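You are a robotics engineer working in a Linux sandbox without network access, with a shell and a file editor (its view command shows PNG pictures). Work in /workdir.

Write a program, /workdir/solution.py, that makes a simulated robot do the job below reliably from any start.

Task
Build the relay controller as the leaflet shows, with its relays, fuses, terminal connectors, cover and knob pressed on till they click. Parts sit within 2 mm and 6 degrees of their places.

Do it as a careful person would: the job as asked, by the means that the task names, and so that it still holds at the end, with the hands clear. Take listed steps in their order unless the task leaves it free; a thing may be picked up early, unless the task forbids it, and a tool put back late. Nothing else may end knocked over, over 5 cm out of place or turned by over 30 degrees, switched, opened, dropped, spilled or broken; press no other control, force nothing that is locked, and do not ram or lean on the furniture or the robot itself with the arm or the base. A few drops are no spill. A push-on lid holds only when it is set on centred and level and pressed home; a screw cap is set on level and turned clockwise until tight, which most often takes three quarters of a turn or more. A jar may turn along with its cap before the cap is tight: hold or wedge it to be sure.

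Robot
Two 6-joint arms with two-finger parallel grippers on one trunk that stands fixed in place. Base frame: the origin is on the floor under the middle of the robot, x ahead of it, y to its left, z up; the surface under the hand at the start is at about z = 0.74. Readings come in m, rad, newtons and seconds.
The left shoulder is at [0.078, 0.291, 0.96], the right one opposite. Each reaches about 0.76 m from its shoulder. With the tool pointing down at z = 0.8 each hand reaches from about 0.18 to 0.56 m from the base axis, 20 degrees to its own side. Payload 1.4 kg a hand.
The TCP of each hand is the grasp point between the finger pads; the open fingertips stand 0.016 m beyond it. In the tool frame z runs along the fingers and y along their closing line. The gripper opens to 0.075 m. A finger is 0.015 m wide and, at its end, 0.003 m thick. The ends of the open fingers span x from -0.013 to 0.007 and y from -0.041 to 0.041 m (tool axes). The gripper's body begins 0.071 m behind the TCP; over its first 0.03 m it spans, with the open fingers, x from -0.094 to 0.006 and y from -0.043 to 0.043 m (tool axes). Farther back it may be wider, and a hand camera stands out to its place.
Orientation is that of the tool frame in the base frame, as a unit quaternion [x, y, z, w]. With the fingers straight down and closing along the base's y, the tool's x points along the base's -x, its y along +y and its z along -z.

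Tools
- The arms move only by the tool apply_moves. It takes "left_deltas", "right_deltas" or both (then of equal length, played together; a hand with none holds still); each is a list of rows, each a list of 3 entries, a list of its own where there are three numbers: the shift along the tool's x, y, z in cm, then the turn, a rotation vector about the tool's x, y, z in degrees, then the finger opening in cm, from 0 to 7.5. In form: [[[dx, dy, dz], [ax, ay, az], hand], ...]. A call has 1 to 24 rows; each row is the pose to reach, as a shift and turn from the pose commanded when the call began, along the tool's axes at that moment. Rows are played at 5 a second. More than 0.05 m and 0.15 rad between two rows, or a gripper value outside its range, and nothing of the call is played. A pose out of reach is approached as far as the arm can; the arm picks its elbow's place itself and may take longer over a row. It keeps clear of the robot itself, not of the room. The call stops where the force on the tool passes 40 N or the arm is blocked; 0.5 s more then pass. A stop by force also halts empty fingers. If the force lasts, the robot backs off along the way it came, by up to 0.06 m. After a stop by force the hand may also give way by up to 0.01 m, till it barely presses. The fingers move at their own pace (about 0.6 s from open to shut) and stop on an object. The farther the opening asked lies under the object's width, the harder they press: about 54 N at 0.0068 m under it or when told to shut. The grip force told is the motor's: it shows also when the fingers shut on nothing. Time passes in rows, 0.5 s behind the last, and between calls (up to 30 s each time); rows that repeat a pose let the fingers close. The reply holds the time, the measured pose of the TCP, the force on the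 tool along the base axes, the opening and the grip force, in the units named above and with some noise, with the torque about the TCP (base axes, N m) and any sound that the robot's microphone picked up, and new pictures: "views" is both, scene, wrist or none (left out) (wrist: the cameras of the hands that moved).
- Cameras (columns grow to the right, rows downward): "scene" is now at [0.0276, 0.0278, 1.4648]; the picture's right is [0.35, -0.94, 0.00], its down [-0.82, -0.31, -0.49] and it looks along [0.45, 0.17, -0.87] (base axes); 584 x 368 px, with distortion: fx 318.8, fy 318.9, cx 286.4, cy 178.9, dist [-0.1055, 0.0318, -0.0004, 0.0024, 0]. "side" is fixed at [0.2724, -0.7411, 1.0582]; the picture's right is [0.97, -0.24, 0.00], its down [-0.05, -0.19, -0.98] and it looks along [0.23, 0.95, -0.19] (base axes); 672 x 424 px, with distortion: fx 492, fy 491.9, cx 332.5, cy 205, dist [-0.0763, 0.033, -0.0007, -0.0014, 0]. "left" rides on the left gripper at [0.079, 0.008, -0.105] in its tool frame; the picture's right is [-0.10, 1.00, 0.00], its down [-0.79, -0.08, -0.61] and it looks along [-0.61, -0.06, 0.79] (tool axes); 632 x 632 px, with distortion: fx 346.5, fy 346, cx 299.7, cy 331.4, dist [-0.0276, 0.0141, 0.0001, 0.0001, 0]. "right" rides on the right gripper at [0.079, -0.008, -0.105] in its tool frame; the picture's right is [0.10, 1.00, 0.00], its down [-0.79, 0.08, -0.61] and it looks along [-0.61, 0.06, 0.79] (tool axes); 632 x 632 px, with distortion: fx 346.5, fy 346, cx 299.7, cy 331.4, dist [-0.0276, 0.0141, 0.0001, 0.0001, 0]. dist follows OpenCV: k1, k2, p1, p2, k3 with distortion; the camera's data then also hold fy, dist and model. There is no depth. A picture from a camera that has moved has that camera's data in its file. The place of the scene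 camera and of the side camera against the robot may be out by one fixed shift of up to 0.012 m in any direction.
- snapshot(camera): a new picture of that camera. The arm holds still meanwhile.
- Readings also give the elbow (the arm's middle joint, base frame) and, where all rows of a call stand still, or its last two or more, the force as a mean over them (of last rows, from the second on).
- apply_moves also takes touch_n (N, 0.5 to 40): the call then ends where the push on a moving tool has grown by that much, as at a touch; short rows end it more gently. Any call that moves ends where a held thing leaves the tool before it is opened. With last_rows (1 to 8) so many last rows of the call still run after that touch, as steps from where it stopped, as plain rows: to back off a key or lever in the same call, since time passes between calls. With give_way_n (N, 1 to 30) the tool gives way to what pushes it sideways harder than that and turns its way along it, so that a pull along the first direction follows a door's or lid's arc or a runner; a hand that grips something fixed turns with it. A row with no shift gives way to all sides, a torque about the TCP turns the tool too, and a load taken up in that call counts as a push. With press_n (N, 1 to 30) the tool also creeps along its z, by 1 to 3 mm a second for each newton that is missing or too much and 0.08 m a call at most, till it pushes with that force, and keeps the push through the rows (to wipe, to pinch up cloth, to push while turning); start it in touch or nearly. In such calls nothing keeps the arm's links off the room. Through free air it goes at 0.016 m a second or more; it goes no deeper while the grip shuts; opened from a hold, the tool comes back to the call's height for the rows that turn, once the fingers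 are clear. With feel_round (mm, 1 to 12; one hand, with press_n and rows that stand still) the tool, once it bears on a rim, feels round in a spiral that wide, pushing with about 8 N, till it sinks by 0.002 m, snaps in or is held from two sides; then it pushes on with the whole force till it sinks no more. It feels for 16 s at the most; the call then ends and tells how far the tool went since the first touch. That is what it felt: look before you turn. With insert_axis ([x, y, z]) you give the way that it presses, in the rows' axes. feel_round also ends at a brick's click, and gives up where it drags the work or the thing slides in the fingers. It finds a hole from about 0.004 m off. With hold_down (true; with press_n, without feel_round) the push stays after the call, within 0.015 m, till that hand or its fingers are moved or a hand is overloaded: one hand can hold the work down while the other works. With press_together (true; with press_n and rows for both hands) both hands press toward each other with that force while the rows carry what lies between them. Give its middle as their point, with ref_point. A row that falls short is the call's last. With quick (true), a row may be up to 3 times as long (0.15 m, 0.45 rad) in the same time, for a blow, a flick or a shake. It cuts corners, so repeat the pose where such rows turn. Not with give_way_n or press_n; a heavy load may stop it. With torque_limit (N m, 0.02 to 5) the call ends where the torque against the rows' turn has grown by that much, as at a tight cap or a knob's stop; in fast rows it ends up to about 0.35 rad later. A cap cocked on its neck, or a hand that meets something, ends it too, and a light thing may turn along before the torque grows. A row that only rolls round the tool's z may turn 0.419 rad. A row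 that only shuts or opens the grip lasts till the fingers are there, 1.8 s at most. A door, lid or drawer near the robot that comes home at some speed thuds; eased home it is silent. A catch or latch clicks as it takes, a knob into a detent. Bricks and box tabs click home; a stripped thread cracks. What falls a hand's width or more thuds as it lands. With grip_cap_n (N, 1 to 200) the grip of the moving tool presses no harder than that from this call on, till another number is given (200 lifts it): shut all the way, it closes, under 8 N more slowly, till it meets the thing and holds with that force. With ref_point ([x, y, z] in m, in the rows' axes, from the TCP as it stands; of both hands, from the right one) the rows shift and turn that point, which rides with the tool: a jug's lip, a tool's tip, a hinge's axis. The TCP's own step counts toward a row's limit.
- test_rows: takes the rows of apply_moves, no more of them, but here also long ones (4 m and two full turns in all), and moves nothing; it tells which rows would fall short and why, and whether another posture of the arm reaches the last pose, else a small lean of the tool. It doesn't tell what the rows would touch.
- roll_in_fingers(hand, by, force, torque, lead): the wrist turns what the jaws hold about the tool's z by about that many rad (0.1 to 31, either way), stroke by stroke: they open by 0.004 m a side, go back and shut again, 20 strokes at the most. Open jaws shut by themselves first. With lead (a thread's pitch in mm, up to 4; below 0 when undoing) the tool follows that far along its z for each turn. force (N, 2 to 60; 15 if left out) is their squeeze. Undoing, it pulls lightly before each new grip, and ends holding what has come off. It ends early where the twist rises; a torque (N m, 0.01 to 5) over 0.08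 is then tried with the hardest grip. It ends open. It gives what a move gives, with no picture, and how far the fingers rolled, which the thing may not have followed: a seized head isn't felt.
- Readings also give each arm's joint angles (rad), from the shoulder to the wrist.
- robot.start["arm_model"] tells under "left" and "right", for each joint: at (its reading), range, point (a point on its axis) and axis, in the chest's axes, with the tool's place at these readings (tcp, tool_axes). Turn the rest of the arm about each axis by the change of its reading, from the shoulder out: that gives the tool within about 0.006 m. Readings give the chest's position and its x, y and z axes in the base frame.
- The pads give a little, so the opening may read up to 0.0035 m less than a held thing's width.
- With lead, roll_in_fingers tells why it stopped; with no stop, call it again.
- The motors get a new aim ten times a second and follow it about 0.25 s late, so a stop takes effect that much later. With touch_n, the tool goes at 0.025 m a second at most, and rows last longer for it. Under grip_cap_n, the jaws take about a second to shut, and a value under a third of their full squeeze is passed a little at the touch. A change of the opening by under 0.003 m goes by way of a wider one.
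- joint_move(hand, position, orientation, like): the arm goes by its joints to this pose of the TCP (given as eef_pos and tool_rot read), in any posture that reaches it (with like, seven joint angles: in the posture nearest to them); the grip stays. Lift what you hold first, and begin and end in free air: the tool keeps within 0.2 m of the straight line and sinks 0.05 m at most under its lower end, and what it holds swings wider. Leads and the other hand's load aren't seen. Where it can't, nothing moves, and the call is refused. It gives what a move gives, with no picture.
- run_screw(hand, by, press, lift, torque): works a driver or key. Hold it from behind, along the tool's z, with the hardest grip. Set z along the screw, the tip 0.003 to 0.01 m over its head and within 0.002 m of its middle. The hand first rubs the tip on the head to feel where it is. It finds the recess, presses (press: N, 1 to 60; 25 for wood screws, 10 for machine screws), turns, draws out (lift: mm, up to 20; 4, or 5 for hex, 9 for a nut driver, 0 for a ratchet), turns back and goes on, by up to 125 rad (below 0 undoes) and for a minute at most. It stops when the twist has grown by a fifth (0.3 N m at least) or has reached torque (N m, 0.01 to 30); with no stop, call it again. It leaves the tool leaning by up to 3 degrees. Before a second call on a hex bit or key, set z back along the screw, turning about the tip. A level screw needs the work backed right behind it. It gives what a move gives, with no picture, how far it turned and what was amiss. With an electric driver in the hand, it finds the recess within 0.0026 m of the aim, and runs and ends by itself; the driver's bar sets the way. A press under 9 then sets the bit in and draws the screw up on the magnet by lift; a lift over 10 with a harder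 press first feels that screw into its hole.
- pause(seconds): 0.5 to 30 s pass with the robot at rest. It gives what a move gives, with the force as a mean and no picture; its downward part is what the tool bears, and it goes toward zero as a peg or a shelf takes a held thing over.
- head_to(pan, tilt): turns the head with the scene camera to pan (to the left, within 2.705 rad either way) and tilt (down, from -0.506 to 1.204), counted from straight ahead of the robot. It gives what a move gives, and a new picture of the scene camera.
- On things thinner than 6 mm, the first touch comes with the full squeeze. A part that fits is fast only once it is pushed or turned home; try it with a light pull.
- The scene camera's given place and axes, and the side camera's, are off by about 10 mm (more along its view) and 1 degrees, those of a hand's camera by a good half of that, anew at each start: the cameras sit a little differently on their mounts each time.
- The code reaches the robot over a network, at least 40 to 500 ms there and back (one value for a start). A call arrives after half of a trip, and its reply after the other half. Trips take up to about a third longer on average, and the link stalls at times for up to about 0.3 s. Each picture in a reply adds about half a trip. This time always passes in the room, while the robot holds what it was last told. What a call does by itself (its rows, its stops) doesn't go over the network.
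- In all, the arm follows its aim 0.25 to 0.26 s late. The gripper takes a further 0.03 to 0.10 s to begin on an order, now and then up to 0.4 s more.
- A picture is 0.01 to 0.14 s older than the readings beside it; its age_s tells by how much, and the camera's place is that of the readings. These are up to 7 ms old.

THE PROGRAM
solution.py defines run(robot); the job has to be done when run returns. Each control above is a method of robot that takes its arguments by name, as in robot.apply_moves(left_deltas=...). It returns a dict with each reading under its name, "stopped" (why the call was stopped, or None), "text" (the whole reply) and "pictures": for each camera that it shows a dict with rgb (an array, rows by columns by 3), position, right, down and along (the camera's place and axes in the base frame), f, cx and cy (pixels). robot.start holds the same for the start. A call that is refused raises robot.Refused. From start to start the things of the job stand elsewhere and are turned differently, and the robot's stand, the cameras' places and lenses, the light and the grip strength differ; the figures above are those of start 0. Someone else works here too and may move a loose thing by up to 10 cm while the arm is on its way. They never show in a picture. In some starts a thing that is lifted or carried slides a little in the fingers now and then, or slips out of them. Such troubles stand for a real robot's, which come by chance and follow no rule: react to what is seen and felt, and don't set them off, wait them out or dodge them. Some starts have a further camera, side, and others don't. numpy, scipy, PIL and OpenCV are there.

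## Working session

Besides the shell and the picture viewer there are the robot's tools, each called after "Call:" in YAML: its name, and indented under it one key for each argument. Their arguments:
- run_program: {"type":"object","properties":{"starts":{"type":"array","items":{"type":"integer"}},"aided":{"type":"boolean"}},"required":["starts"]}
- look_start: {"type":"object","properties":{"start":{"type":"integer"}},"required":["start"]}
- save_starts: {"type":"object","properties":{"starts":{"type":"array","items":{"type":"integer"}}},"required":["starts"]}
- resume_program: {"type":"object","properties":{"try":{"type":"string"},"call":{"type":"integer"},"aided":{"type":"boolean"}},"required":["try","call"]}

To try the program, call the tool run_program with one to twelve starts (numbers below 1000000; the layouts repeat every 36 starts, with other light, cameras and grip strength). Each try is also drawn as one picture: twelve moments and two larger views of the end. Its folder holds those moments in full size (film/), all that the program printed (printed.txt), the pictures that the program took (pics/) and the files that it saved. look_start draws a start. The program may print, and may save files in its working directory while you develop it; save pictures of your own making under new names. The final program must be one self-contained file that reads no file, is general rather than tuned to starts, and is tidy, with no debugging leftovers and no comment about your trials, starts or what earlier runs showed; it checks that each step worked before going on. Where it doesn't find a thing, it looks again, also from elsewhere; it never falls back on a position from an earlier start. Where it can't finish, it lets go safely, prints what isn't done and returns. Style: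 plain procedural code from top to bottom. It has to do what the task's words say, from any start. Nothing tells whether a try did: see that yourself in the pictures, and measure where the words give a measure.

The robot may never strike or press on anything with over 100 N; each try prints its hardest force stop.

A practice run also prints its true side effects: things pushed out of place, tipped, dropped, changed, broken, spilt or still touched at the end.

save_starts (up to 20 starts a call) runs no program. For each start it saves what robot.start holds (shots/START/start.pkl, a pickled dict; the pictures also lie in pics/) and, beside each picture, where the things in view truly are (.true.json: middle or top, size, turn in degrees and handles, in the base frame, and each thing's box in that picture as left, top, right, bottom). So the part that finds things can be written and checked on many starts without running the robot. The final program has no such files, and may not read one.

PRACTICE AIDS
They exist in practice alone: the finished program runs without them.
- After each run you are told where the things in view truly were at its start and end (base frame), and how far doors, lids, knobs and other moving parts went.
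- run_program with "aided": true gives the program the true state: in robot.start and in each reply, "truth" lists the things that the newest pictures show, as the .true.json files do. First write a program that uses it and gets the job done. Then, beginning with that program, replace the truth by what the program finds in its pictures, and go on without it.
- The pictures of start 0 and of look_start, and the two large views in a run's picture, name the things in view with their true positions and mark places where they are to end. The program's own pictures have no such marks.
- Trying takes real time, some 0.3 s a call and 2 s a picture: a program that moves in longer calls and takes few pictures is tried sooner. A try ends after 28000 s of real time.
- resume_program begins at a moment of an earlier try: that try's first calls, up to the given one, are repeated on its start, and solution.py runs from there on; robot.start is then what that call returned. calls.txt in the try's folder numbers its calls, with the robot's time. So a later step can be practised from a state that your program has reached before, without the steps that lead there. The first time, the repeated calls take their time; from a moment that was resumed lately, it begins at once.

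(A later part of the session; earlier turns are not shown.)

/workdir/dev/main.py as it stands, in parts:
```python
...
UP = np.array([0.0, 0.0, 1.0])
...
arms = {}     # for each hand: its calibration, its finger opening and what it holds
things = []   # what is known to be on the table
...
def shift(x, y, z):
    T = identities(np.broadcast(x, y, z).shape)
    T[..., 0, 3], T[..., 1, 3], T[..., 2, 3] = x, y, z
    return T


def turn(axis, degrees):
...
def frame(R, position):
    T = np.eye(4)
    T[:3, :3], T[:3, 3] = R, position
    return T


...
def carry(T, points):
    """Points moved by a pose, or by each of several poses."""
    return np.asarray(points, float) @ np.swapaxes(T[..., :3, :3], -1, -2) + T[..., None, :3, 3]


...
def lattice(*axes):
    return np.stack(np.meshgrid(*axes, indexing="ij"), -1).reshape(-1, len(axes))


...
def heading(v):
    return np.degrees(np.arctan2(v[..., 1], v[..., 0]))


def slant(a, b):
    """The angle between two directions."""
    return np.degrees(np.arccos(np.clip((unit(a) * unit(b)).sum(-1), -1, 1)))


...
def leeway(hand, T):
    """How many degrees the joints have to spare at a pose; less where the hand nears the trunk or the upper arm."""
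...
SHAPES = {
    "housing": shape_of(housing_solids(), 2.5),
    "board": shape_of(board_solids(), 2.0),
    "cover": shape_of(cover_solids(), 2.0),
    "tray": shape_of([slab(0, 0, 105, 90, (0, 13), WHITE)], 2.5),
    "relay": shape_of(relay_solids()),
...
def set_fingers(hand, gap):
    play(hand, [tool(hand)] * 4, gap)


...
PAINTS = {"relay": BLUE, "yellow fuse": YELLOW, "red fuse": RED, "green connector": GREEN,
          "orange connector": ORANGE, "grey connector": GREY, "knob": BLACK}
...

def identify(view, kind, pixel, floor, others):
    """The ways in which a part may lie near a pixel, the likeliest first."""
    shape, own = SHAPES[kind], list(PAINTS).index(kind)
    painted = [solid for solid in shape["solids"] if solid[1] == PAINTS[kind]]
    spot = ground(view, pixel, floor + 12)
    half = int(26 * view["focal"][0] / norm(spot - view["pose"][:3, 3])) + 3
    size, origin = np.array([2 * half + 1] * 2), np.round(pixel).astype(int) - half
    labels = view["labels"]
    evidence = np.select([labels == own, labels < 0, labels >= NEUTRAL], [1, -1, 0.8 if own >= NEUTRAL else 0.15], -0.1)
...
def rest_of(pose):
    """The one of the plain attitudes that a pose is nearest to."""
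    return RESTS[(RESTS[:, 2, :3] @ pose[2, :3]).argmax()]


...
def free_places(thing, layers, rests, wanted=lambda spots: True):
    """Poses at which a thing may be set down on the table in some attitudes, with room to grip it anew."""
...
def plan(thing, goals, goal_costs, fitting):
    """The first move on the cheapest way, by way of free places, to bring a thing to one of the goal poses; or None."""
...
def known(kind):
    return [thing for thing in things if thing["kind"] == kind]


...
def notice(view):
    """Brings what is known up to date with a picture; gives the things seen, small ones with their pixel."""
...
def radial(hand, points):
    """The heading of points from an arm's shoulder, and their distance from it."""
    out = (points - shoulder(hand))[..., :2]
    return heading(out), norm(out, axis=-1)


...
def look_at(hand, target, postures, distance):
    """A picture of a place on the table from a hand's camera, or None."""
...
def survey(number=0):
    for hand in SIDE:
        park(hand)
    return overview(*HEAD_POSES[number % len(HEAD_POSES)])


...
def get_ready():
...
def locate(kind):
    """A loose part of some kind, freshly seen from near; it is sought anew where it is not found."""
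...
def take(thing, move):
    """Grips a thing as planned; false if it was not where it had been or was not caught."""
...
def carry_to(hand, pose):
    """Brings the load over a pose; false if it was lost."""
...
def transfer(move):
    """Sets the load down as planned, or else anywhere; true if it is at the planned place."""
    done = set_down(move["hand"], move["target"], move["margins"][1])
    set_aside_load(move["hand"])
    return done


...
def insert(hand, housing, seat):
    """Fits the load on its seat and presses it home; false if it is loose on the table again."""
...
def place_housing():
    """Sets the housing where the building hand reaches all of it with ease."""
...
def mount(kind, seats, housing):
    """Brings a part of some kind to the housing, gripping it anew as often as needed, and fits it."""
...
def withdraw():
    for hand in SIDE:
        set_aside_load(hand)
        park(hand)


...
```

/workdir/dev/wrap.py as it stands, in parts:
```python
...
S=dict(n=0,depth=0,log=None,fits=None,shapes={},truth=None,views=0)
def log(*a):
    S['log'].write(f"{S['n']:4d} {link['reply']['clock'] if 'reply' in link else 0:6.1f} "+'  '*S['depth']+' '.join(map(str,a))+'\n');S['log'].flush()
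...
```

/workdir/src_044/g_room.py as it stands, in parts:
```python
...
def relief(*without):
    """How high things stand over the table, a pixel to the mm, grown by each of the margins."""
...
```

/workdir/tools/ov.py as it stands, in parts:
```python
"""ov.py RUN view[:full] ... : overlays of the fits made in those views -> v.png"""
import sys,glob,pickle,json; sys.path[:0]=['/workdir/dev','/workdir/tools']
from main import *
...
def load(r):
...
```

Call:
run_program:
  starts: [37,38,39,42]
  aided: true

```text
start 37: the program ran to its end; ended at 617 s after 295 calls; force stops 0; side effects: none; picture: runs/046_start37/film.png
truly, at the start (base frame, m): grey controller housing middle [0.338, 0.082, 0.751], turned 3.0 degrees; green controller board middle [0.309, 0.383, 0.768], turned -157.0 degrees; blue plug-in relay middle [0.225, 0.194, 0.756], turned -27.0 degrees; blue plug-in relay middle [0.589, 0.189, 0.756], turned 19.0 degrees; blue plug-in relay middle [0.352, -0.013, 0.756], turned -139.0 degrees; blue plug-in relay middle [0.514, -0.226, 0.756], turned 93.0 degrees; yellow blade fuse middle [0.296, 0.259, 0.744], turned 30.0 degrees; red blade fuse middle [0.556, -0.125, 0.744], turned 161.0 degrees; green terminal connector middle [0.53, 0.148, 0.752], turned -133.0 degrees; green terminal connector middle [0.468, 0.115, 0.752], turned -143.0 degrees; green terminal connector middle [0.564, 0.077, 0.752], turned -144.0 degrees; orange terminal connector middle [0.395, -0.005, 0.752], turned 126.0 degrees; grey terminal connector middle [0.373, -0.311, 0.752], turned 158.0 degrees; grey controller cover middle [0.489, 0.343, 0.758], turned 77.0 degrees; black knob middle [0.565, 0.282, 0.748], turned -163.0 degrees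; white parts tray middle [0.38, -0.15, 0.746], turned -90.0 degrees
truly, at the end (base frame, m): grey controller housing middle [0.338, 0.082, 0.751], turned 3.0 degrees; green controller board middle [0.309, 0.383, 0.768], turned -157.0 degrees; blue plug-in relay middle [0.225, 0.194, 0.756], turned -27.0 degrees; blue plug-in relay middle [0.385, 0.556, 0.756], turned 9.0 degrees; blue plug-in relay middle [0.472, 0.307, 0.791], turned -60.0 degrees; blue plug-in relay middle [0.514, -0.226, 0.756], turned 93.0 degrees; yellow blade fuse middle [0.296, 0.259, 0.744], turned 30.0 degrees; red blade fuse middle [0.533, -0.068, 0.744], turned -147.0 degrees; green terminal connector middle [0.53, 0.148, 0.752], turned -133.0 degrees; green terminal connector middle [0.432, 0.507, 0.752], turned -59.0 degrees; green terminal connector middle [0.564, 0.077, 0.752], turned -144.0 degrees; orange terminal connector middle [0.396, 0.12, 0.753], turned 59.0 degrees; grey terminal connector middle [0.234, -0.107, 0.747], turned 102.0 degrees; grey controller cover middle [0.49, 0.343, 0.758], turned 78.0 degrees; black knob middle [0.311, 0.483, 0.748], turned 119.0 degrees
calls 295 clock 616.8 cpu 54

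start 38: the program ran to its end; ended at 642 s after 255 calls; force stops 0; side effects: none; picture: runs/046_start38/film.png
truly, at the start (base frame, m): grey controller housing middle [0.428, 0.057, 0.751], turned -92.0 degrees; green controller board middle [0.333, 0.436, 0.768], turned -91.0 degrees; blue plug-in relay middle [0.563, -0.068, 0.756], turned 1.0 degrees; blue plug-in relay middle [0.228, -0.002, 0.756], turned -67.0 degrees; blue plug-in relay middle [0.59, -0.152, 0.756], turned 47.0 degrees; blue plug-in relay middle [0.319, -0.044, 0.756], turned -126.0 degrees; yellow blade fuse middle [0.438, -0.382, 0.744], turned -52.0 degrees; red blade fuse middle [0.238, -0.24, 0.744], turned -125.0 degrees; green terminal connector middle [0.28, 0.112, 0.752], turned -17.0 degrees; green terminal connector middle [0.24, -0.094, 0.752], turned 172.0 degrees; green terminal connector middle [0.345, 0.082, 0.752], turned -67.0 degrees; orange terminal connector middle [0.528, -0.032, 0.752], turned -119.0 degrees; grey terminal connector middle [0.557, 0.013, 0.752], turned 99.0 degrees; grey controller cover middle [0.527, 0.274, 0.758], turned -22.0 degrees; black knob middle [0.564, 0.172, 0.748], turned 4.0 degrees; white parts tray middle [0.38, -0.2, 0.746], turned -90.0 degrees
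truly, at the end (base frame, m): grey controller housing middle [0.428, 0.057, 0.751], turned -92.0 degrees; green controller board middle [0.333, 0.436, 0.768], turned -91.0 degrees; blue plug-in relay middle [0.563, -0.068, 0.756], turned 1.0 degrees; blue plug-in relay middle [0.349, 0.093, 0.747], turned -7.0 degrees; blue plug-in relay middle [0.59, -0.152, 0.756], turned 47.0 degrees; blue plug-in relay middle [0.319, -0.044, 0.756], turned -126.0 degrees; yellow blade fuse middle [0.438, -0.382, 0.744], turned -52.0 degrees; red blade fuse middle [0.411, -0.044, 0.754], turned 72.0 degrees; green terminal connector middle [0.354, 0.371, 0.749], turned 85.0 degrees; green terminal connector middle [0.24, -0.094, 0.752], turned 172.0 degrees; green terminal connector middle [0.355, 0.065, 0.747], turned -85.0 degrees; orange terminal connector middle [0.422, -0.01, 0.752], turned -86.0 degrees; grey terminal connector middle [0.527, 0.025, 0.747], turned 84.0 degrees; grey controller cover middle [0.527, 0.274, 0.758], turned -22.0 degrees; black knob middle [0.339, 0.453, 0.761], turned -87.0 degrees
calls 255 clock 641.6 cpu 66

start 39: the program ran to its end; ended at 608 s after 290 calls; force stops 0; side effects: none; picture: runs/046_start39/film.png
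truly, at the start (base frame, m): grey controller housing middle [0.364, 0.178, 0.751], turned -163.0 degrees; green controller board middle [0.301, 0.413, 0.768], turned 12.0 degrees; blue plug-in relay middle [0.504, 0.141, 0.756], turned 128.0 degrees; blue plug-in relay middle [0.561, -0.181, 0.756], turned 27.0 degrees; blue plug-in relay middle [0.275, 0.056, 0.756], turned 64.0 degrees; blue plug-in relay middle [0.548, 0.039, 0.756], turned -134.0 degrees; yellow blade fuse middle [0.314, -0.388, 0.744], turned -161.0 degrees; red blade fuse middle [0.465, 0.03, 0.744], turned 65.0 degrees; green terminal connector middle [0.407, -0.417, 0.752], turned 138.0 degrees; green terminal connector middle [0.257, -0.246, 0.752], turned 85.0 degrees; green terminal connector middle [0.373, -0.005, 0.752], turned 42.0 degrees; orange terminal connector middle [0.239, -0.147, 0.752], turned 101.0 degrees; grey terminal connector middle [0.518, -0.233, 0.752], turned -153.0 degrees; grey controller cover middle [0.455, 0.422, 0.758], turned 75.0 degrees; black knob middle [0.264, 0.312, 0.748], turned -134.0 degrees; white parts tray middle [0.38, -0.2, 0.746], turned -90.0 degrees
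truly, at the end (base frame, m): grey controller housing middle [0.364, 0.178, 0.751], turned -163.0 degrees; green controller board middle [0.308, 0.417, 0.768], turned 11.0 degrees; blue plug-in relay middle [0.361, 0.061, 0.747], turned 68.0 degrees; blue plug-in relay middle [0.561, -0.181, 0.756], turned 27.0 degrees; blue plug-in relay middle [0.288, 0.421, 0.76], turned 114.0 degrees; blue plug-in relay middle [0.548, 0.039, 0.756], turned -134.0 degrees; yellow blade fuse middle [0.314, -0.388, 0.744], turned -161.0 degrees; red blade fuse middle [0.475, 0.072, 0.744], turned 71.0 degrees; green terminal connector middle [0.407, -0.417, 0.752], turned 138.0 degrees; green terminal connector middle [0.257, -0.246, 0.752], turned 85.0 degrees; green terminal connector middle [0.303, 0.567, 0.747], turned 101.0 degrees; orange terminal connector middle [0.243, -0.117, 0.752], turned 143.0 degrees; grey terminal connector middle [0.449, -0.068, 0.747], turned 109.0 degrees; grey controller cover middle [0.455, 0.422, 0.758], turned 75.0 degrees; black knob middle [0.291, 0.383, 0.753], turned -108.0 degrees
calls 290 clock 608.4 cpu 57

start 42: the program ran to its end; ended at 619 s after 280 calls; force stops 0; side effects: none; picture: runs/046_start42/film.png
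truly, at the start (base frame, m): grey controller housing middle [0.437, 0.178, 0.751], turned -91.0 degrees; green controller board middle [0.379, 0.589, 0.768], turned 69.0 degrees; blue plug-in relay middle [0.609, -0.043, 0.756], turned 158.0 degrees; blue plug-in relay middle [0.332, -0.231, 0.756], turned -86.0 degrees; blue plug-in relay middle [0.599, -0.201, 0.756], turned -30.0 degrees; blue plug-in relay middle [0.546, 0.222, 0.756], turned 79.0 degrees; yellow blade fuse middle [0.254, 0.045, 0.744], turned -108.0 degrees; red blade fuse middle [0.324, 0.236, 0.744], turned 175.0 degrees; green terminal connector middle [0.307, 0.028, 0.752], turned -93.0 degrees; green terminal connector middle [0.654, -0.095, 0.752], turned 73.0 degrees; green terminal connector middle [0.302, -0.086, 0.752], turned -127.0 degrees; orange terminal connector middle [0.325, -0.2, 0.752], turned 81.0 degrees; grey terminal connector middle [0.28, -0.238, 0.752], turned -40.0 degrees; grey controller cover middle [0.425, 0.348, 0.758], turned 1.0 degrees; black knob middle [0.611, 0.19, 0.748], turned -139.0 degrees; white parts tray middle [0.43, -0.1, 0.746], turned -90.0 degrees
truly, at the end (base frame, m): grey controller housing middle [0.437, 0.178, 0.751], turned -91.0 degrees; green controller board middle [0.379, 0.589, 0.768], turned 69.0 degrees; blue plug-in relay middle [0.609, -0.043, 0.756], turned 158.0 degrees; blue plug-in relay middle [0.331, -0.231, 0.756], turned -88.0 degrees; blue plug-in relay middle [0.599, -0.201, 0.756], turned -30.0 degrees; blue plug-in relay middle [0.381, 0.286, 0.747], turned -55.0 degrees; yellow blade fuse middle [0.254, 0.045, 0.744], turned -108.0 degrees; red blade fuse middle [0.438, 0.437, 0.744], turned 161.0 degrees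; green terminal connector middle [0.307, 0.028, 0.752], turned -93.0 degrees; green terminal connector middle [0.654, -0.095, 0.752], turned 73.0 degrees; green terminal connector middle [0.315, 0.412, 0.752], turned -77.0 degrees; orange terminal connector middle [0.284, -0.128, 0.752], turned 148.0 degrees; grey terminal connector middle [0.368, -0.252, 0.747], turned -70.0 degrees; grey controller cover middle [0.425, 0.348, 0.758], turned 1.0 degrees; black knob middle [0.498, 0.373, 0.785], turned -159.0 degrees
calls 280 clock 618.7 cpu 49
```

```bash
cd /workdir; export OMP_NUM_THREADS=1; cat > tools/idcheck.py <<'E'
"""idcheck.py RUN... : logged identify results against the truth"""
import sys; sys.path[:0]=['/workdir/dev','/workdir/tools']
from ov import *
for r in sys.argv[1:]:
    views,fits=load(r);ok=0;bad=[]
    for n,F in fits.items():
        for tag,sh,pose,share in F:
            if tag!='identify' or share<.4: continue
            kind=min(PAINTS,key=lambda k:norm(np.subtract(PAINTS[k],sh['solids'][0][1])))
            mid=carry(pose,[(sh['low']+sh['high'])/2])[0]
            T=sorted([x for x in views[n][2] or [] if all(w in x['name'] for w in kind.split())],key=lambda x:norm(np.array(x['centre'])*1000-mid))
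            d=norm(np.array(T[0]['centre'])*1000-mid) if T else 99
            tilt=slant(pose[:3,2],UP);dy=(heading(pose[:2,0])-T[0]['yaw']+180)%360-180 if T else 0
            if d>16 or abs(tilt-T[0]['tilt'])>20: bad.append(f"{n} {kind} s{share:.2f} d{d:.0f} tilt {tilt:.0f} true {T[0]['tilt'] if T else '-'}")
            else: ok+=1
    print(r,ok,'ok;','; '.join(bad))
E
python tools/idcheck.py 046_start37 046_start38 046_start39 046_start42; grep -h "TROUBLE" runs/046_*/log.txt | cut -c1-80; for s in 37 38 39 42; do grep -c DROPTEST runs/046_start$s/log.txt; done
```

```text
046_start37 1 ok; 50 knob s0.70 d23 tilt 1 true 0; 63 knob s0.83 d21 tilt 1 true 0; 63 yellow fuse s0.71 d21 tilt 89 true 90; 65 knob s0.68 d20 tilt 1 true 0; 67 relay s0.98 d22 tilt 1 true 0; 67 orange connector s0.68 d24 tilt 1 true 0; 79 relay s0.76 d21 tilt 89 true 90; 81 relay s0.69 d22 tilt 90 true 90; 81 green connector s0.92 d25 tilt 1 true 0; 81 green connector s0.78 d24 tilt 1 true 0; 83 green connector s0.87 d23 tilt 0 true 0; 95 green connector s0.65 d23 tilt 1 true 0; 97 green connector s0.90 d23 tilt 0 true 0; 99 relay s0.77 d19 tilt 5 true 0; 116 grey connector s0.78 d20 tilt 91 true 90; 118 grey connector s0.81 d20 tilt 91 true 90; 120 orange connector s0.69 d22 tilt 1 true 0; 151 red fuse s0.94 d23 tilt 92 true 90; 164 red fuse s0.92 d22 tilt 91 true 90; 166 red fuse s0.69 d20 tilt 91 true 90; 170 knob s0.69 d21 tilt 1 true 0; 182 knob s0.76 d20 tilt 1 true 0; 184 knob s0.71 d22 tilt 1 true 0; 186 relay s0.73 d22 tilt 90 true 90; 201 relay s0.83 d25 tilt 2 true 0; 203 green connector s0.90 d23 tilt 0 true 0; 224 green connector s0.90 d22 tilt 1 true 0; 228 knob s0.59 d22 tilt 0 true 0; 240 knob s0.71 d22 tilt 1 true 0; 242 knob s0.67 d21 tilt 1 true 0; 244 relay s0.90 d26 tilt 2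 true 0; 257 relay s0.68 d23 tilt 1 true 0; 259 relay s0.93 d23 tilt 1 true 0; 261 knob s0.67 d22 tilt 1 true 0; 277 knob s0.78 d21 tilt 178 true 180; 279 relay s0.93 d22 tilt 1 true 0; 291 relay s0.95 d24 tilt 1 true 0; 293 relay s0.93 d23 tilt 1 true 0
046_start38 36 ok; 
046_start39 24 ok; 
046_start42 30 ok; 232 relay s0.89 d16 tilt 91 true 90
 148  325.0 !! TROUBLE the orange connector is not to be found
 144  377.7 !! TROUBLE the orange connector is not to be found
 249  621.4 !! TROUBLE the knob is not to be found
  75  157.7 !! TROUBLE the knob is not to be found
 180  393.3 !! TROUBLE the knob is not to be found
 228  486.8 !! TROUBLE the knob is not to be found
 271  567.2 !! TROUBLE the knob is not to be found
  66  150.5 !! TROUBLE the knob is not to be found
 180  406.8 !! TROUBLE the knob is not to be found
 230  514.6 !! TROUBLE the knob is not to be found
 264  583.7 !! TROUBLE the knob is not to be found
12
10
9
8
```

```bash
cd /workdir
cat > solution.py <<'E'
import sys; sys.path.insert(0,'/workdir/dev')
import wrap,numpy as np
M=wrap.M
def drop_on(kind,large):
    rng=wrap.S['rng']
    for _ in range(3):
        part=M.locate(kind)
        places=M.free_places(part,M.relief(part),[M.rest_of(part['pose'])])
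        T=M.known(large)[0]['pose'];h=M.SHAPES[large]['high']
        move=M.plan(part,places,M.norm((places-T)[:,:2,3],axis=1)/10,False)
        if move and M.take(part,move): break
    else: return
    hand=move['hand'];p=M.carry(T,[(rng.uniform(-.7,.7)*h[0],rng.uniform(-.5,.5)*h[1],0)])[0]
    tries=np.array([M.shift(p[0],p[1],830)@M.turn(2,y)@M.frame(move['target'][:3,:3],0) for y in range(0,360,30)])
    lw=M.leeway(hand,tries@part['grip'])
    if lw.max()<2: M.transfer(move);return
    M.carry_to(hand,tries[lw.argmax()]);M.set_fingers(hand,50);M.arms[hand]['load']=None
    wrap.log('!! DROPON',kind,large)
    target=M.known(large)[0]['pose'][:3,3]
    for roll in (0,45):
        for h in sorted(M.SIDE,key=lambda h:M.radial(h,target)[1]):
            v=M.look_at(h,target,M.lattice([roll,-roll],[12,25,38,0,-15],[0]),270)
            if v:
                M.notice(v);wrap.log('!! VIEW',v['n'],kind,large)
                import pickle;pickle.dump((v,M.things,kind,large),open(f"case{v['n']}.pkl",'wb'));break
def then(robot):
    M.get_ready();rng=wrap.S['rng']
    kinds=list(rng.permutation(['knob','grey connector','relay','green connector','red fuse','orange connector','yellow fuse']))
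    if rng.random()<.6:
        H=M.place_housing()
        for task in [t for s in M.STEPS for t in s][:int(rng.integers(1,5))]: M.mount(*task,H)
        larges=['housing','housing','housing','cover','housing']
    else: larges=['housing','board','cover','board','housing']
    tray=[k for k in kinds if k in('knob','grey connector')][0];kinds.remove(tray)
    for kind,large in [(tray,'tray')]+list(zip(kinds,larges)):
        try: drop_on(str(kind),large)
        except RuntimeError as e: wrap.log('!! TROUBLE',e)
    M.withdraw();M.survey()
def run(robot): wrap.run(robot,then=then)
E
sed -n 1,279p src/c_vision.py; cat src/g_room.py
```

```text
# ---------------------------------------------------------------- pictures

def tint(rgb):
    """Colours as red-green, yellow-blue and a lightly weighted brightness."""
    r, g, b = np.moveaxis(np.log(np.maximum(rgb, 0) + 25.0), -1, 0)
    return np.stack([r - g, (r + g) / 2 - b, 0.15 * (r + g + b)], -1).astype(np.float32)


def lit(paint, normal):
    """A paint's colour on a face: upright faces are darker and lack the sheen of those that look up."""
    upward = np.maximum(np.asarray(normal)[..., 2:], -0.2)
    return np.maximum(np.array(paint) - 22 * (1 - upward), 5) * (0.56 + 0.44 * upward)


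def likeness(tints, expected, width):
    return np.exp(-0.5 * (((tints - expected) / width) ** 2).sum(-1))


def table_likeness(tints):
    return likeness(tints, tint(TABLE), np.float32([0.06, 0.09, 0.4]))


def balanced(rgb):
    """The picture with its colours scaled so that the table has its usual brown; burnt-out parts stay white."""
    rgb = rgb.astype(np.float32)
    pixels = rgb[::4, ::4].reshape(-1, 3) + 1
    warm, yellow = np.log(pixels[:, 0] / pixels[:, 1]), np.log(pixels[:, 1] / pixels[:, 2])
    brown = (warm > 0.08) & (warm < 0.36) & (yellow > 0.02) & (yellow < 0.42) & (pixels[:, 0] > 40)
    image = rgb * (TABLE / np.median(pixels[brown], 0)).astype(np.float32) if brown.sum() > 200 else rgb
    burnt = np.clip((rgb.min(-1, keepdims=True) - 215) / 25, 0, 1)
    return image + burnt * (image.max(-1, keepdims=True) - image)


def camera_pose(picture):
    axes = np.array([picture["right"], picture["down"], picture["along"]]).T
    return frame(Rotation.from_matrix(axes).as_matrix(), np.array(picture["position"]) * 1000)


def view_of(picture, pose):
    image = balanced(picture["rgb"])
    tints = tint(image)
    return dict(image=image, tint=tints, labels=sort_colours(tints), pose=pose, size=np.array(image.shape[1::-1]),
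                focal=np.array([picture["f"], picture["fy"]]), centre=np.array([picture["cx"], picture["cy"]]),
                dist=picture["dist"])


def lens(view, points):
    """The pixels of points given in the camera's frame."""
    depth = np.maximum(points[..., 2], 1e-3)
    x, y = np.clip(points[..., 0] / depth, -2, 2), np.clip(points[..., 1] / depth, -2, 2)
    k1, k2, p1, p2, k3 = view["dist"]
    r = x * x + y * y
    gain = 1 + r * (k1 + r * (k2 + r * k3))
    bent = np.stack([x * gain + 2 * p1 * x * y + p2 * (r + 2 * x * x),
                     y * gain + 2 * p2 * x * y + p1 * (r + 2 * y * y)], -1)
    return bent * view["focal"] + view["centre"]


def project(view, points):
    return lens(view, carry(inv(view["pose"]), points))


def rays(view, pixels):
    """The directions through pixels, in the camera's frame and one unit deep."""
    directions = np.zeros(np.shape(pixels)[:-1] + (3,)) + UP
    for _ in range(6):
        directions[..., :2] += (pixels - lens(view, directions)) / view["focal"]
    return directions


def ground(view, pixels, z):
    """Where the rays through pixels come down to a height."""
    eye, directions = view["pose"][:3, 3], rays(view, pixels) @ view["pose"][:3, :3].T
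    return eye + directions * (z - eye[2]) / np.minimum(directions[..., 2:], -1e-3)


def within(view, pixels, border=0):
    return ((pixels >= border) & (pixels <= view["size"] - 1 - border)).all(-1)


def sample(image, pixels):
    count, shape = int(np.prod(pixels.shape[:-1])), pixels.shape[:-1] + image.shape[2:]
    flat = np.zeros((count + 1024 - count % 1024, 2), np.float32)
    flat[:count] = pixels.reshape(-1, 2)
    values = cv2.remap(image, flat.reshape(-1, 1024, 2), None, cv2.INTER_LINEAR, borderMode=cv2.BORDER_REPLICATE)
    return values.reshape((-1,) + image.shape[2:])[:count].reshape(shape)


def render(eye, bodies, directions):
    """Depth, paint, normal and index of the first of the (shape, pose) bodies that each ray meets."""
    count = len(directions)
    depth, owner = np.full(count, 1e6), np.full(count, -1)
    colour, normal = np.tile(TABLE, (count, 1)), np.tile(UP, (count, 1))
    for index, (shape, pose) in enumerate(bodies):
        T = inv(eye) @ pose
        for (corners, paint, _), planes in zip(shape["solids"], shape["faces"]):
            corners = carry(T, corners)
            if corners[:, 2].max() < 1:
                continue
            near = np.arange(count)
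            if corners[:, 2].min() > 1:
                flat = corners[:, :2] / corners[:, 2:]
                low, high = flat.min(0), flat.max(0)
                near = np.nonzero((directions[:, 0] > low[0]) & (directions[:, 0] < high[0])
                                  & (directions[:, 1] > low[1]) & (directions[:, 1] < high[1]))[0]
            if not len(near):
                continue
            normals = planes[:, :3] @ T[:3, :3].T
            facing = directions[near] @ normals.T
            crossing = (normals @ T[:3, 3] - planes[:, 3]) / (facing + 1e-12)
            entries = np.where(facing < 0, crossing, -1e9)
            entry = entries.max(1)
            hit = (entry < np.where(facing < 0, 1e9, crossing).min(1)) & (entry > 0) & (entry < depth[near])
            near, face = near[hit], entries[hit].argmax(1)
            depth[near], colour[near], owner[near] = entry[hit], paint, index
            normal[near] = normals[face] @ eye[:3, :3].T
    return depth, colour, normal, owner


def expected_edges(view, shape, pose, others, creases=True):
    """The edge points of a body that should show: index, pixel, normal and the colour step across."""
    T = inv(view["pose"]) @ pose
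    points = carry(T, shape["points"])
    pixels = lens(view, points)
    index = np.nonzero((points[:, 2] > 20) & within(view, pixels, 6))[0]
    points, pixels = points[index], pixels[index]
    along = lens(view, points + 0.1 * shape["directions"][index] @ T[:3, :3].T) - pixels
    crosswise = norm(along, axis=1) * 10 * points[:, 2] / view["focal"][0] > 0.3
    normals = unit(along)[:, ::-1] * (-1, 1)
    probes = np.vstack([points / points[:, 2:], rays(view, pixels + 0.8 * normals), rays(view, pixels - 0.8 * normals)])
    depth, paint, facing, owner = (np.array(np.split(part, 3))
                                  for part in render(view["pose"], [(shape, pose)] + list(others), probes))
    steps = lit(paint[1], facing[1]) - lit(paint[2], facing[2])
    shown = crosswise & (depth[0] > points[:, 2] - 0.15) & (owner[1:] == 0).any(0) & (norm(steps, axis=1) > 12)
    shown &= creases | (norm(paint[1] - paint[2], axis=1) > 12)
    return index[shown], pixels[shown], normals[shown], steps[shown]


def telling(steps):
    """The direction in colour along which to seek each step; small changes of brightness may be shadow."""
    bright = steps.mean(1, keepdims=True)
    return unit(steps - 0.6 * bright - 0.35 * np.clip(bright, -40, 40))


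def find_edges(view, pixels, normals, steps, reach):
    """The nearby place of each expected edge in the picture, and how far it is to be trusted."""
    offsets = np.arange(-reach - 1, reach + 1.01, 0.5)
    lines = pixels[:, None] + offsets[None, :, None] * normals[:, None]
    sideways = (normals[:, ::-1] * (1, -1))[:, None]
    profile = sum(sample(view["image"], lines + k * sideways) for k in (-1.2, 0, 1.2)) / 3
    hue = telling(steps)
    slope = np.einsum("nsc,nc->ns", profile[:, 3:] - profile[:, :-3], hue)
    offsets = (offsets[3:] + offsets[:-3]) / 2
    wanted = 0.45 * (steps * hue).sum(1)
    peak = np.pad((slope[:, 1:-1] >= slope[:, 2:]) & (slope[:, 1:-1] > slope[:, :-2]), ((0, 0), (1, 1)))
    merit = peak * np.minimum(slope, wanted[:, None] + 0.2 * slope) * np.exp(-0.5 * (offsets / (0.8 * reach)) ** 2)
    i, j = np.arange(len(pixels)), merit.argmax(1).clip(1, len(offsets) - 2)
    before, top, after = slope[i, j - 1], slope[i, j], slope[i, j + 1]
    offset = offsets[j] + 0.5 * np.clip(0.5 * (before - after) / np.minimum(before - 2 * top + after, -1e-6), -1, 1)
    trust = (peak[i, j] & (top > np.maximum(2.5, 0.2 * wanted))) * np.minimum(top / 15, 1)
    return pixels + offset[:, None] * normals, trust


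def slack(pose, normal, slide, spin, lift, tilt):
    """How firmly a body is expected to keep to a plane, as an information matrix in its own axes."""
    across = np.outer(pose[:3, :3].T @ normal, pose[:3, :3].T @ normal)
    along, zero = np.eye(3) - across, np.zeros((3, 3))
    return np.block([[along / slide ** 2 + across / lift ** 2, zero], [zero, across / spin ** 2 + along / tilt ** 2]])


def image_slopes(view, T, points, directions):
    """How far body points move along picture directions as the body shifts and turns in its own axes."""
    seen = carry(T, points)
    inward = -(directions * seen[:, :2]).sum(1) / seen[:, 2]
    pull = np.c_[directions, inward] @ T[:3, :3] * view["focal"][0] / seen[:, 2:]
    return np.c_[pull, np.radians(np.cross(points, pull))]


def fit(view, shape, pose, firmness, others=(), reaches=(4, 2.5, 2), expected=None):
    """Moves a body till its edges lie on those in the picture; share tells how many of them do."""
    expected, to_camera = pose if expected is None else expected, inv(view["pose"])
    for reach in reaches:
        index, pixels, normals, steps = expected_edges(view, shape, pose, others, reach < 3.5)
        if len(index) < 8:
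            return dict(pose=pose, share=0.0, found=0, weight=np.zeros((6, 6)))
        found, trust = find_edges(view, pixels, normals, steps, reach)
        for scale in np.geomspace(reach, max(0.5, reach / 5), 5):
            misses = ((found - lens(view, carry(to_camera @ pose, shape["points"][index]))) * normals).sum(1)
            slopes = image_slopes(view, to_camera @ pose, shape["points"][index], normals)
            weighted = slopes.T * trust / (1 + (misses / scale) ** 2) ** 2
            weight = weighted @ slopes
            pose = pose @ twist(np.linalg.solve(weight + firmness,
                                                weighted @ misses - firmness @ untwist(inv(expected) @ pose)))
    good = (trust > 0) & (np.abs(misses) < 1)
    shares = eigh((slopes.T * good) @ slopes + firmness / 2, slopes.T @ slopes + firmness, eigvals_only=True)
    return dict(pose=pose, share=(good.mean() + shares[0]) / 2, found=good.sum(), weight=weight)


def blend(view, shape, pose, firmness, others=(), blurs=(7, 3.5)):
    """Moves a body till its blurred colours lie on those in the picture: coarse, but from far off."""
    expected, to_camera = pose, inv(view["pose"])
    for blur in blurs:
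        corners = project(view, carry(pose, shape["corners"]))
        low, high = np.maximum(corners.min(0) - 3 * blur, 0), np.minimum(corners.max(0) + 3 * blur, view["size"] - 1)
        if (high - low).min() < 4 * blur:
            break
        grid = np.stack(np.meshgrid(*(np.arange(a, b, blur / 1.3) for a, b in zip(low, high))), -1)
        directions = rays(view, grid.reshape(-1, 2))
        depth, paint, normal, owner = render(view["pose"], [(shape, pose)] + list(others), directions)
        layers = [layer.astype(np.float32).reshape(grid.shape[:2] + (-1,))
                  for layer in (tint(lit(paint, normal)), owner == 0, depth * (owner == 0), owner > 0)]
        wanted, cover, depth, hidden = (cv2.GaussianBlur(layer, (0, 0), 1.3).reshape(len(owner), -1)
                                        for layer in layers)
        used = (cover[:, 0] > 0.02) & (hidden[:, 0] < 0.05)
        points = carry(inv(to_camera @ pose), (directions * depth)[used] / cover[used])
        image = cv2.GaussianBlur(view["tint"], (0, 0), blur)
        gradients = [cv2.Sobel(image, -1, *order, scale=1 / 8) for order in ((1, 0), (0, 1))]
        for _ in range(7 * used.any()):
            pixels = lens(view, carry(to_camera @ pose, points))
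            misses = (wanted[used] - sample(image, pixels)) * (1, 1, 0.5)
            trust = np.repeat(150 * within(view, pixels) / (1 + (misses ** 2).sum(1) / 0.04), 3)
            steep = np.stack([sample(gradient, pixels) * (1, 1, 0.5) for gradient in gradients], -1)
            slopes = image_slopes(view, to_camera @ pose, np.repeat(points, 3, axis=0), steep.reshape(-1, 2))
            weighted = slopes.T * trust
            pose = pose @ twist(np.linalg.solve(weighted @ slopes + firmness,
                                                weighted @ misses.ravel() - firmness @ untwist(inv(expected) @ pose)))
    return pose


def best_distinct(scores, pixels, apart, keep):
    """Indices of the best scoring poses whose points differ in the picture."""
    chosen, scores = [], scores.copy()
    for _ in range(keep):
        chosen.append(scores.argmax())
        scores[np.abs(pixels - pixels[chosen[-1]]).max((1, 2)) < apart] = -np.inf
    return chosen


def by_edges(view, shape, pose, trials, others=(), keep=3):
    """The trial poses, all near a pose, under which the body's edges meet the strongest contrast."""
    index, _, normals, steps = expected_edges(view, shape, pose, others)
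    if len(index) < 8:
        return [pose]
    some = np.unique(np.linspace(0, len(index) - 1, 160).astype(int))
    normals, steps = normals[some], steps[some]
    pixels = lens(view, carry(inv(view["pose"]) @ trials, shape["points"][index[some]]))
    image = cv2.GaussianBlur(view["image"], (0, 0), 1.2)
    hue = telling(steps)
    contrast = ((sample(image, pixels + 3 * normals) - sample(image, pixels - 3 * normals)) * hue).sum(-1)
    scores = np.clip(contrast / np.maximum((steps * hue).sum(1), 20), -0.3, 0.7).mean(1)
    return trials[best_distinct(scores, pixels, 6, keep)]


def top_colours(shape):
    """Points on and around a body as it looks from above, their tints, and which are table."""
    low, high = shape["low"] - 12, shape["high"] + 12
    step = np.sqrt(np.prod((high - low)[:2]) / 500)
    spots = lattice(np.arange(low[0] + step / 2, high[0], step), np.arange(low[1] + step / 2, high[1], step))
    eye = shift(0, 0, 5000) @ DOWN
    directions = np.c_[spots * (-1, 1) / 5000, np.ones(len(spots))]
    depth, colour, _, owner = render(eye, [(shape, np.eye(4))], directions)
    return carry(eye, directions * np.where(owner < 0, 5000 - shape["low"][2], depth)[:, None]), tint(colour), owner < 0


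def by_colours(view, shape, trials, apart, keep):
    """The trial poses under which an upright body's colours agree best with the picture."""
    points, tints, beside = top_colours(shape)
    blur = 0.008 * view["size"][0] if view["hand"] else 1.5
    image, scores = cv2.GaussianBlur(np.dstack([view["tint"], table_likeness(view["tint"])]), (0, 0), blur), []
    for batch in np.array_split(trials, 1 + len(trials) // 2000):
        pixels = lens(view, carry(inv(view["pose"]) @ batch, points))
        seen = sample(image, pixels)
        alike, bare = likeness(seen[..., :3], tints, np.float32(0.2)), seen[..., 3]
        merit = np.where(beside, bare - 0.7, alike + 0.2 - 1.5 * bare)
        scores.append((merit * within(view, pixels)).mean(1))
    ends = carry(trials, [shape["low"], shape["high"]])
    return trials[best_distinct(np.concatenate(scores), ends, apart, keep)]



# ---------------------------------------------------------------- room for the hand

MAP_SIZE, MAP_CENTRE = (1100, 1700), np.array([100, 800])
MARGINS, MARGIN_COSTS = np.array([0, 1, 3, 6, 10]), np.array([np.inf, 20, 6, 2, 0])
GRIPPER_BODY = [((-96, -80), (-46, 46), (-70, -51)), ((-96, 9), (-66, 66), (-103, -69)),
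                ((-84, -4), (-40, 40), (-206, -103)), ((9, 76), (-16, 16), (-135, -108)),
                ((76, 101), (-26, 26), (-130, -101))]


def stamp(heights, points, value):
    corners = np.round((points[:, :2] + MAP_CENTRE)[:, ::-1] * 8).astype(np.int32)
    cv2.fillConvexPoly(heights, cv2.convexHull(corners), value, shift=3)


def relief(*without):
    """How high things stand over the table, a pixel to the mm, grown by each of the margins."""
    heights = np.zeros(MAP_SIZE, np.uint8)
    solids = [carry(thing["pose"], solid[0]) for thing in things if not any(thing is other for other in without)
              for solid in thing["shape"]["solids"]]
    for corners in sorted(solids, key=lambda corners: corners[:, 2].max()):
        stamp(heights, corners, int(np.clip(corners[:, 2].max() - TABLE_Z + 0.5, 1, 245)))
    grown = [cv2.dilate(heights, cv2.getStructuringElement(cv2.MORPH_ELLIPSE, (2 * margin + 1,) * 2))
             for margin in MARGINS[1:]]
    return np.array([layer + (layer > 0) * np.uint8(margin // 2) for layer, margin in zip(grown, MARGINS[1:])])


def cells(points):
    spots = np.clip(points[..., :2] + np.float32(MAP_CENTRE + 0.5), 0, np.float32(MAP_SIZE) - 1).astype(np.int32)
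    return spots[..., 0] * MAP_SIZE[1] + spots[..., 1]


def room(layers, poses, points):
    """For each pose, the index of the widest margin by which points that ride with it clear everything."""
    grades = []
    for batch in np.array_split(poses.astype(np.float32), 1 + len(poses) // 300):
        spots = carry(batch, points)
        heights, places = spots[..., 2] - TABLE_Z, cells(spots)
        grades.append(sum((heights > layer.take(places)).all(1).astype(int) for layer in layers))
    return np.concatenate(grades)


@cache
def gripper_points(width):
    """Points on the outside of the gripper, holding something this wide and slightly opened."""
    points, levels = [], np.r_[16, 13.8, np.arange(11, -16, -3), np.arange(-20, -43, -5.5)]
    for side, slackness, z in lattice([-1, 1], [0, 4], levels):
        front, back, thick = (np.interp(-z, -FINGER_SECTIONS[:, 0], FINGER_SECTIONS[:, k]) for k in (1, 2, 3))
        inner = width / 2 + slackness
        section = np.linspace((front, inner + thick), (back, inner), 3 + int((front - back) / 14))
        points += [(x, side * y, z) for x, y in [(front, inner), *section]]
    for box in GRIPPER_BODY:
        filled = lattice(*[np.linspace(low, high, 2 + int((high - low) / 20)) for low, high in box])
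        points += list(filled[((filled == filled.min(0)) | (filled == filled.max(0))).sum(1) > (box[2][0] < -200)])
    return np.array(points, np.float32)


def footprint(shape, rest, border):
    """Points just over the table, under a thing in some attitude and for a border around it, in the thing's frame."""
    corners = carry(rest, shape["corners"])
    low, high = corners.min(0), corners.max(0)
    across = [np.linspace(a - border, b + border, 3 + int((b - a + 2 * border) / 13))
              for a, b in zip(low[:2], high[:2])]
    return carry(inv(rest), lattice(*across, [low[2] + 0.5]))


def on_table(points, border):
    return (points[..., :2] @ link["table"][:, :2].T + link["table"][:, 2] < -border).all((-1, -2))
```

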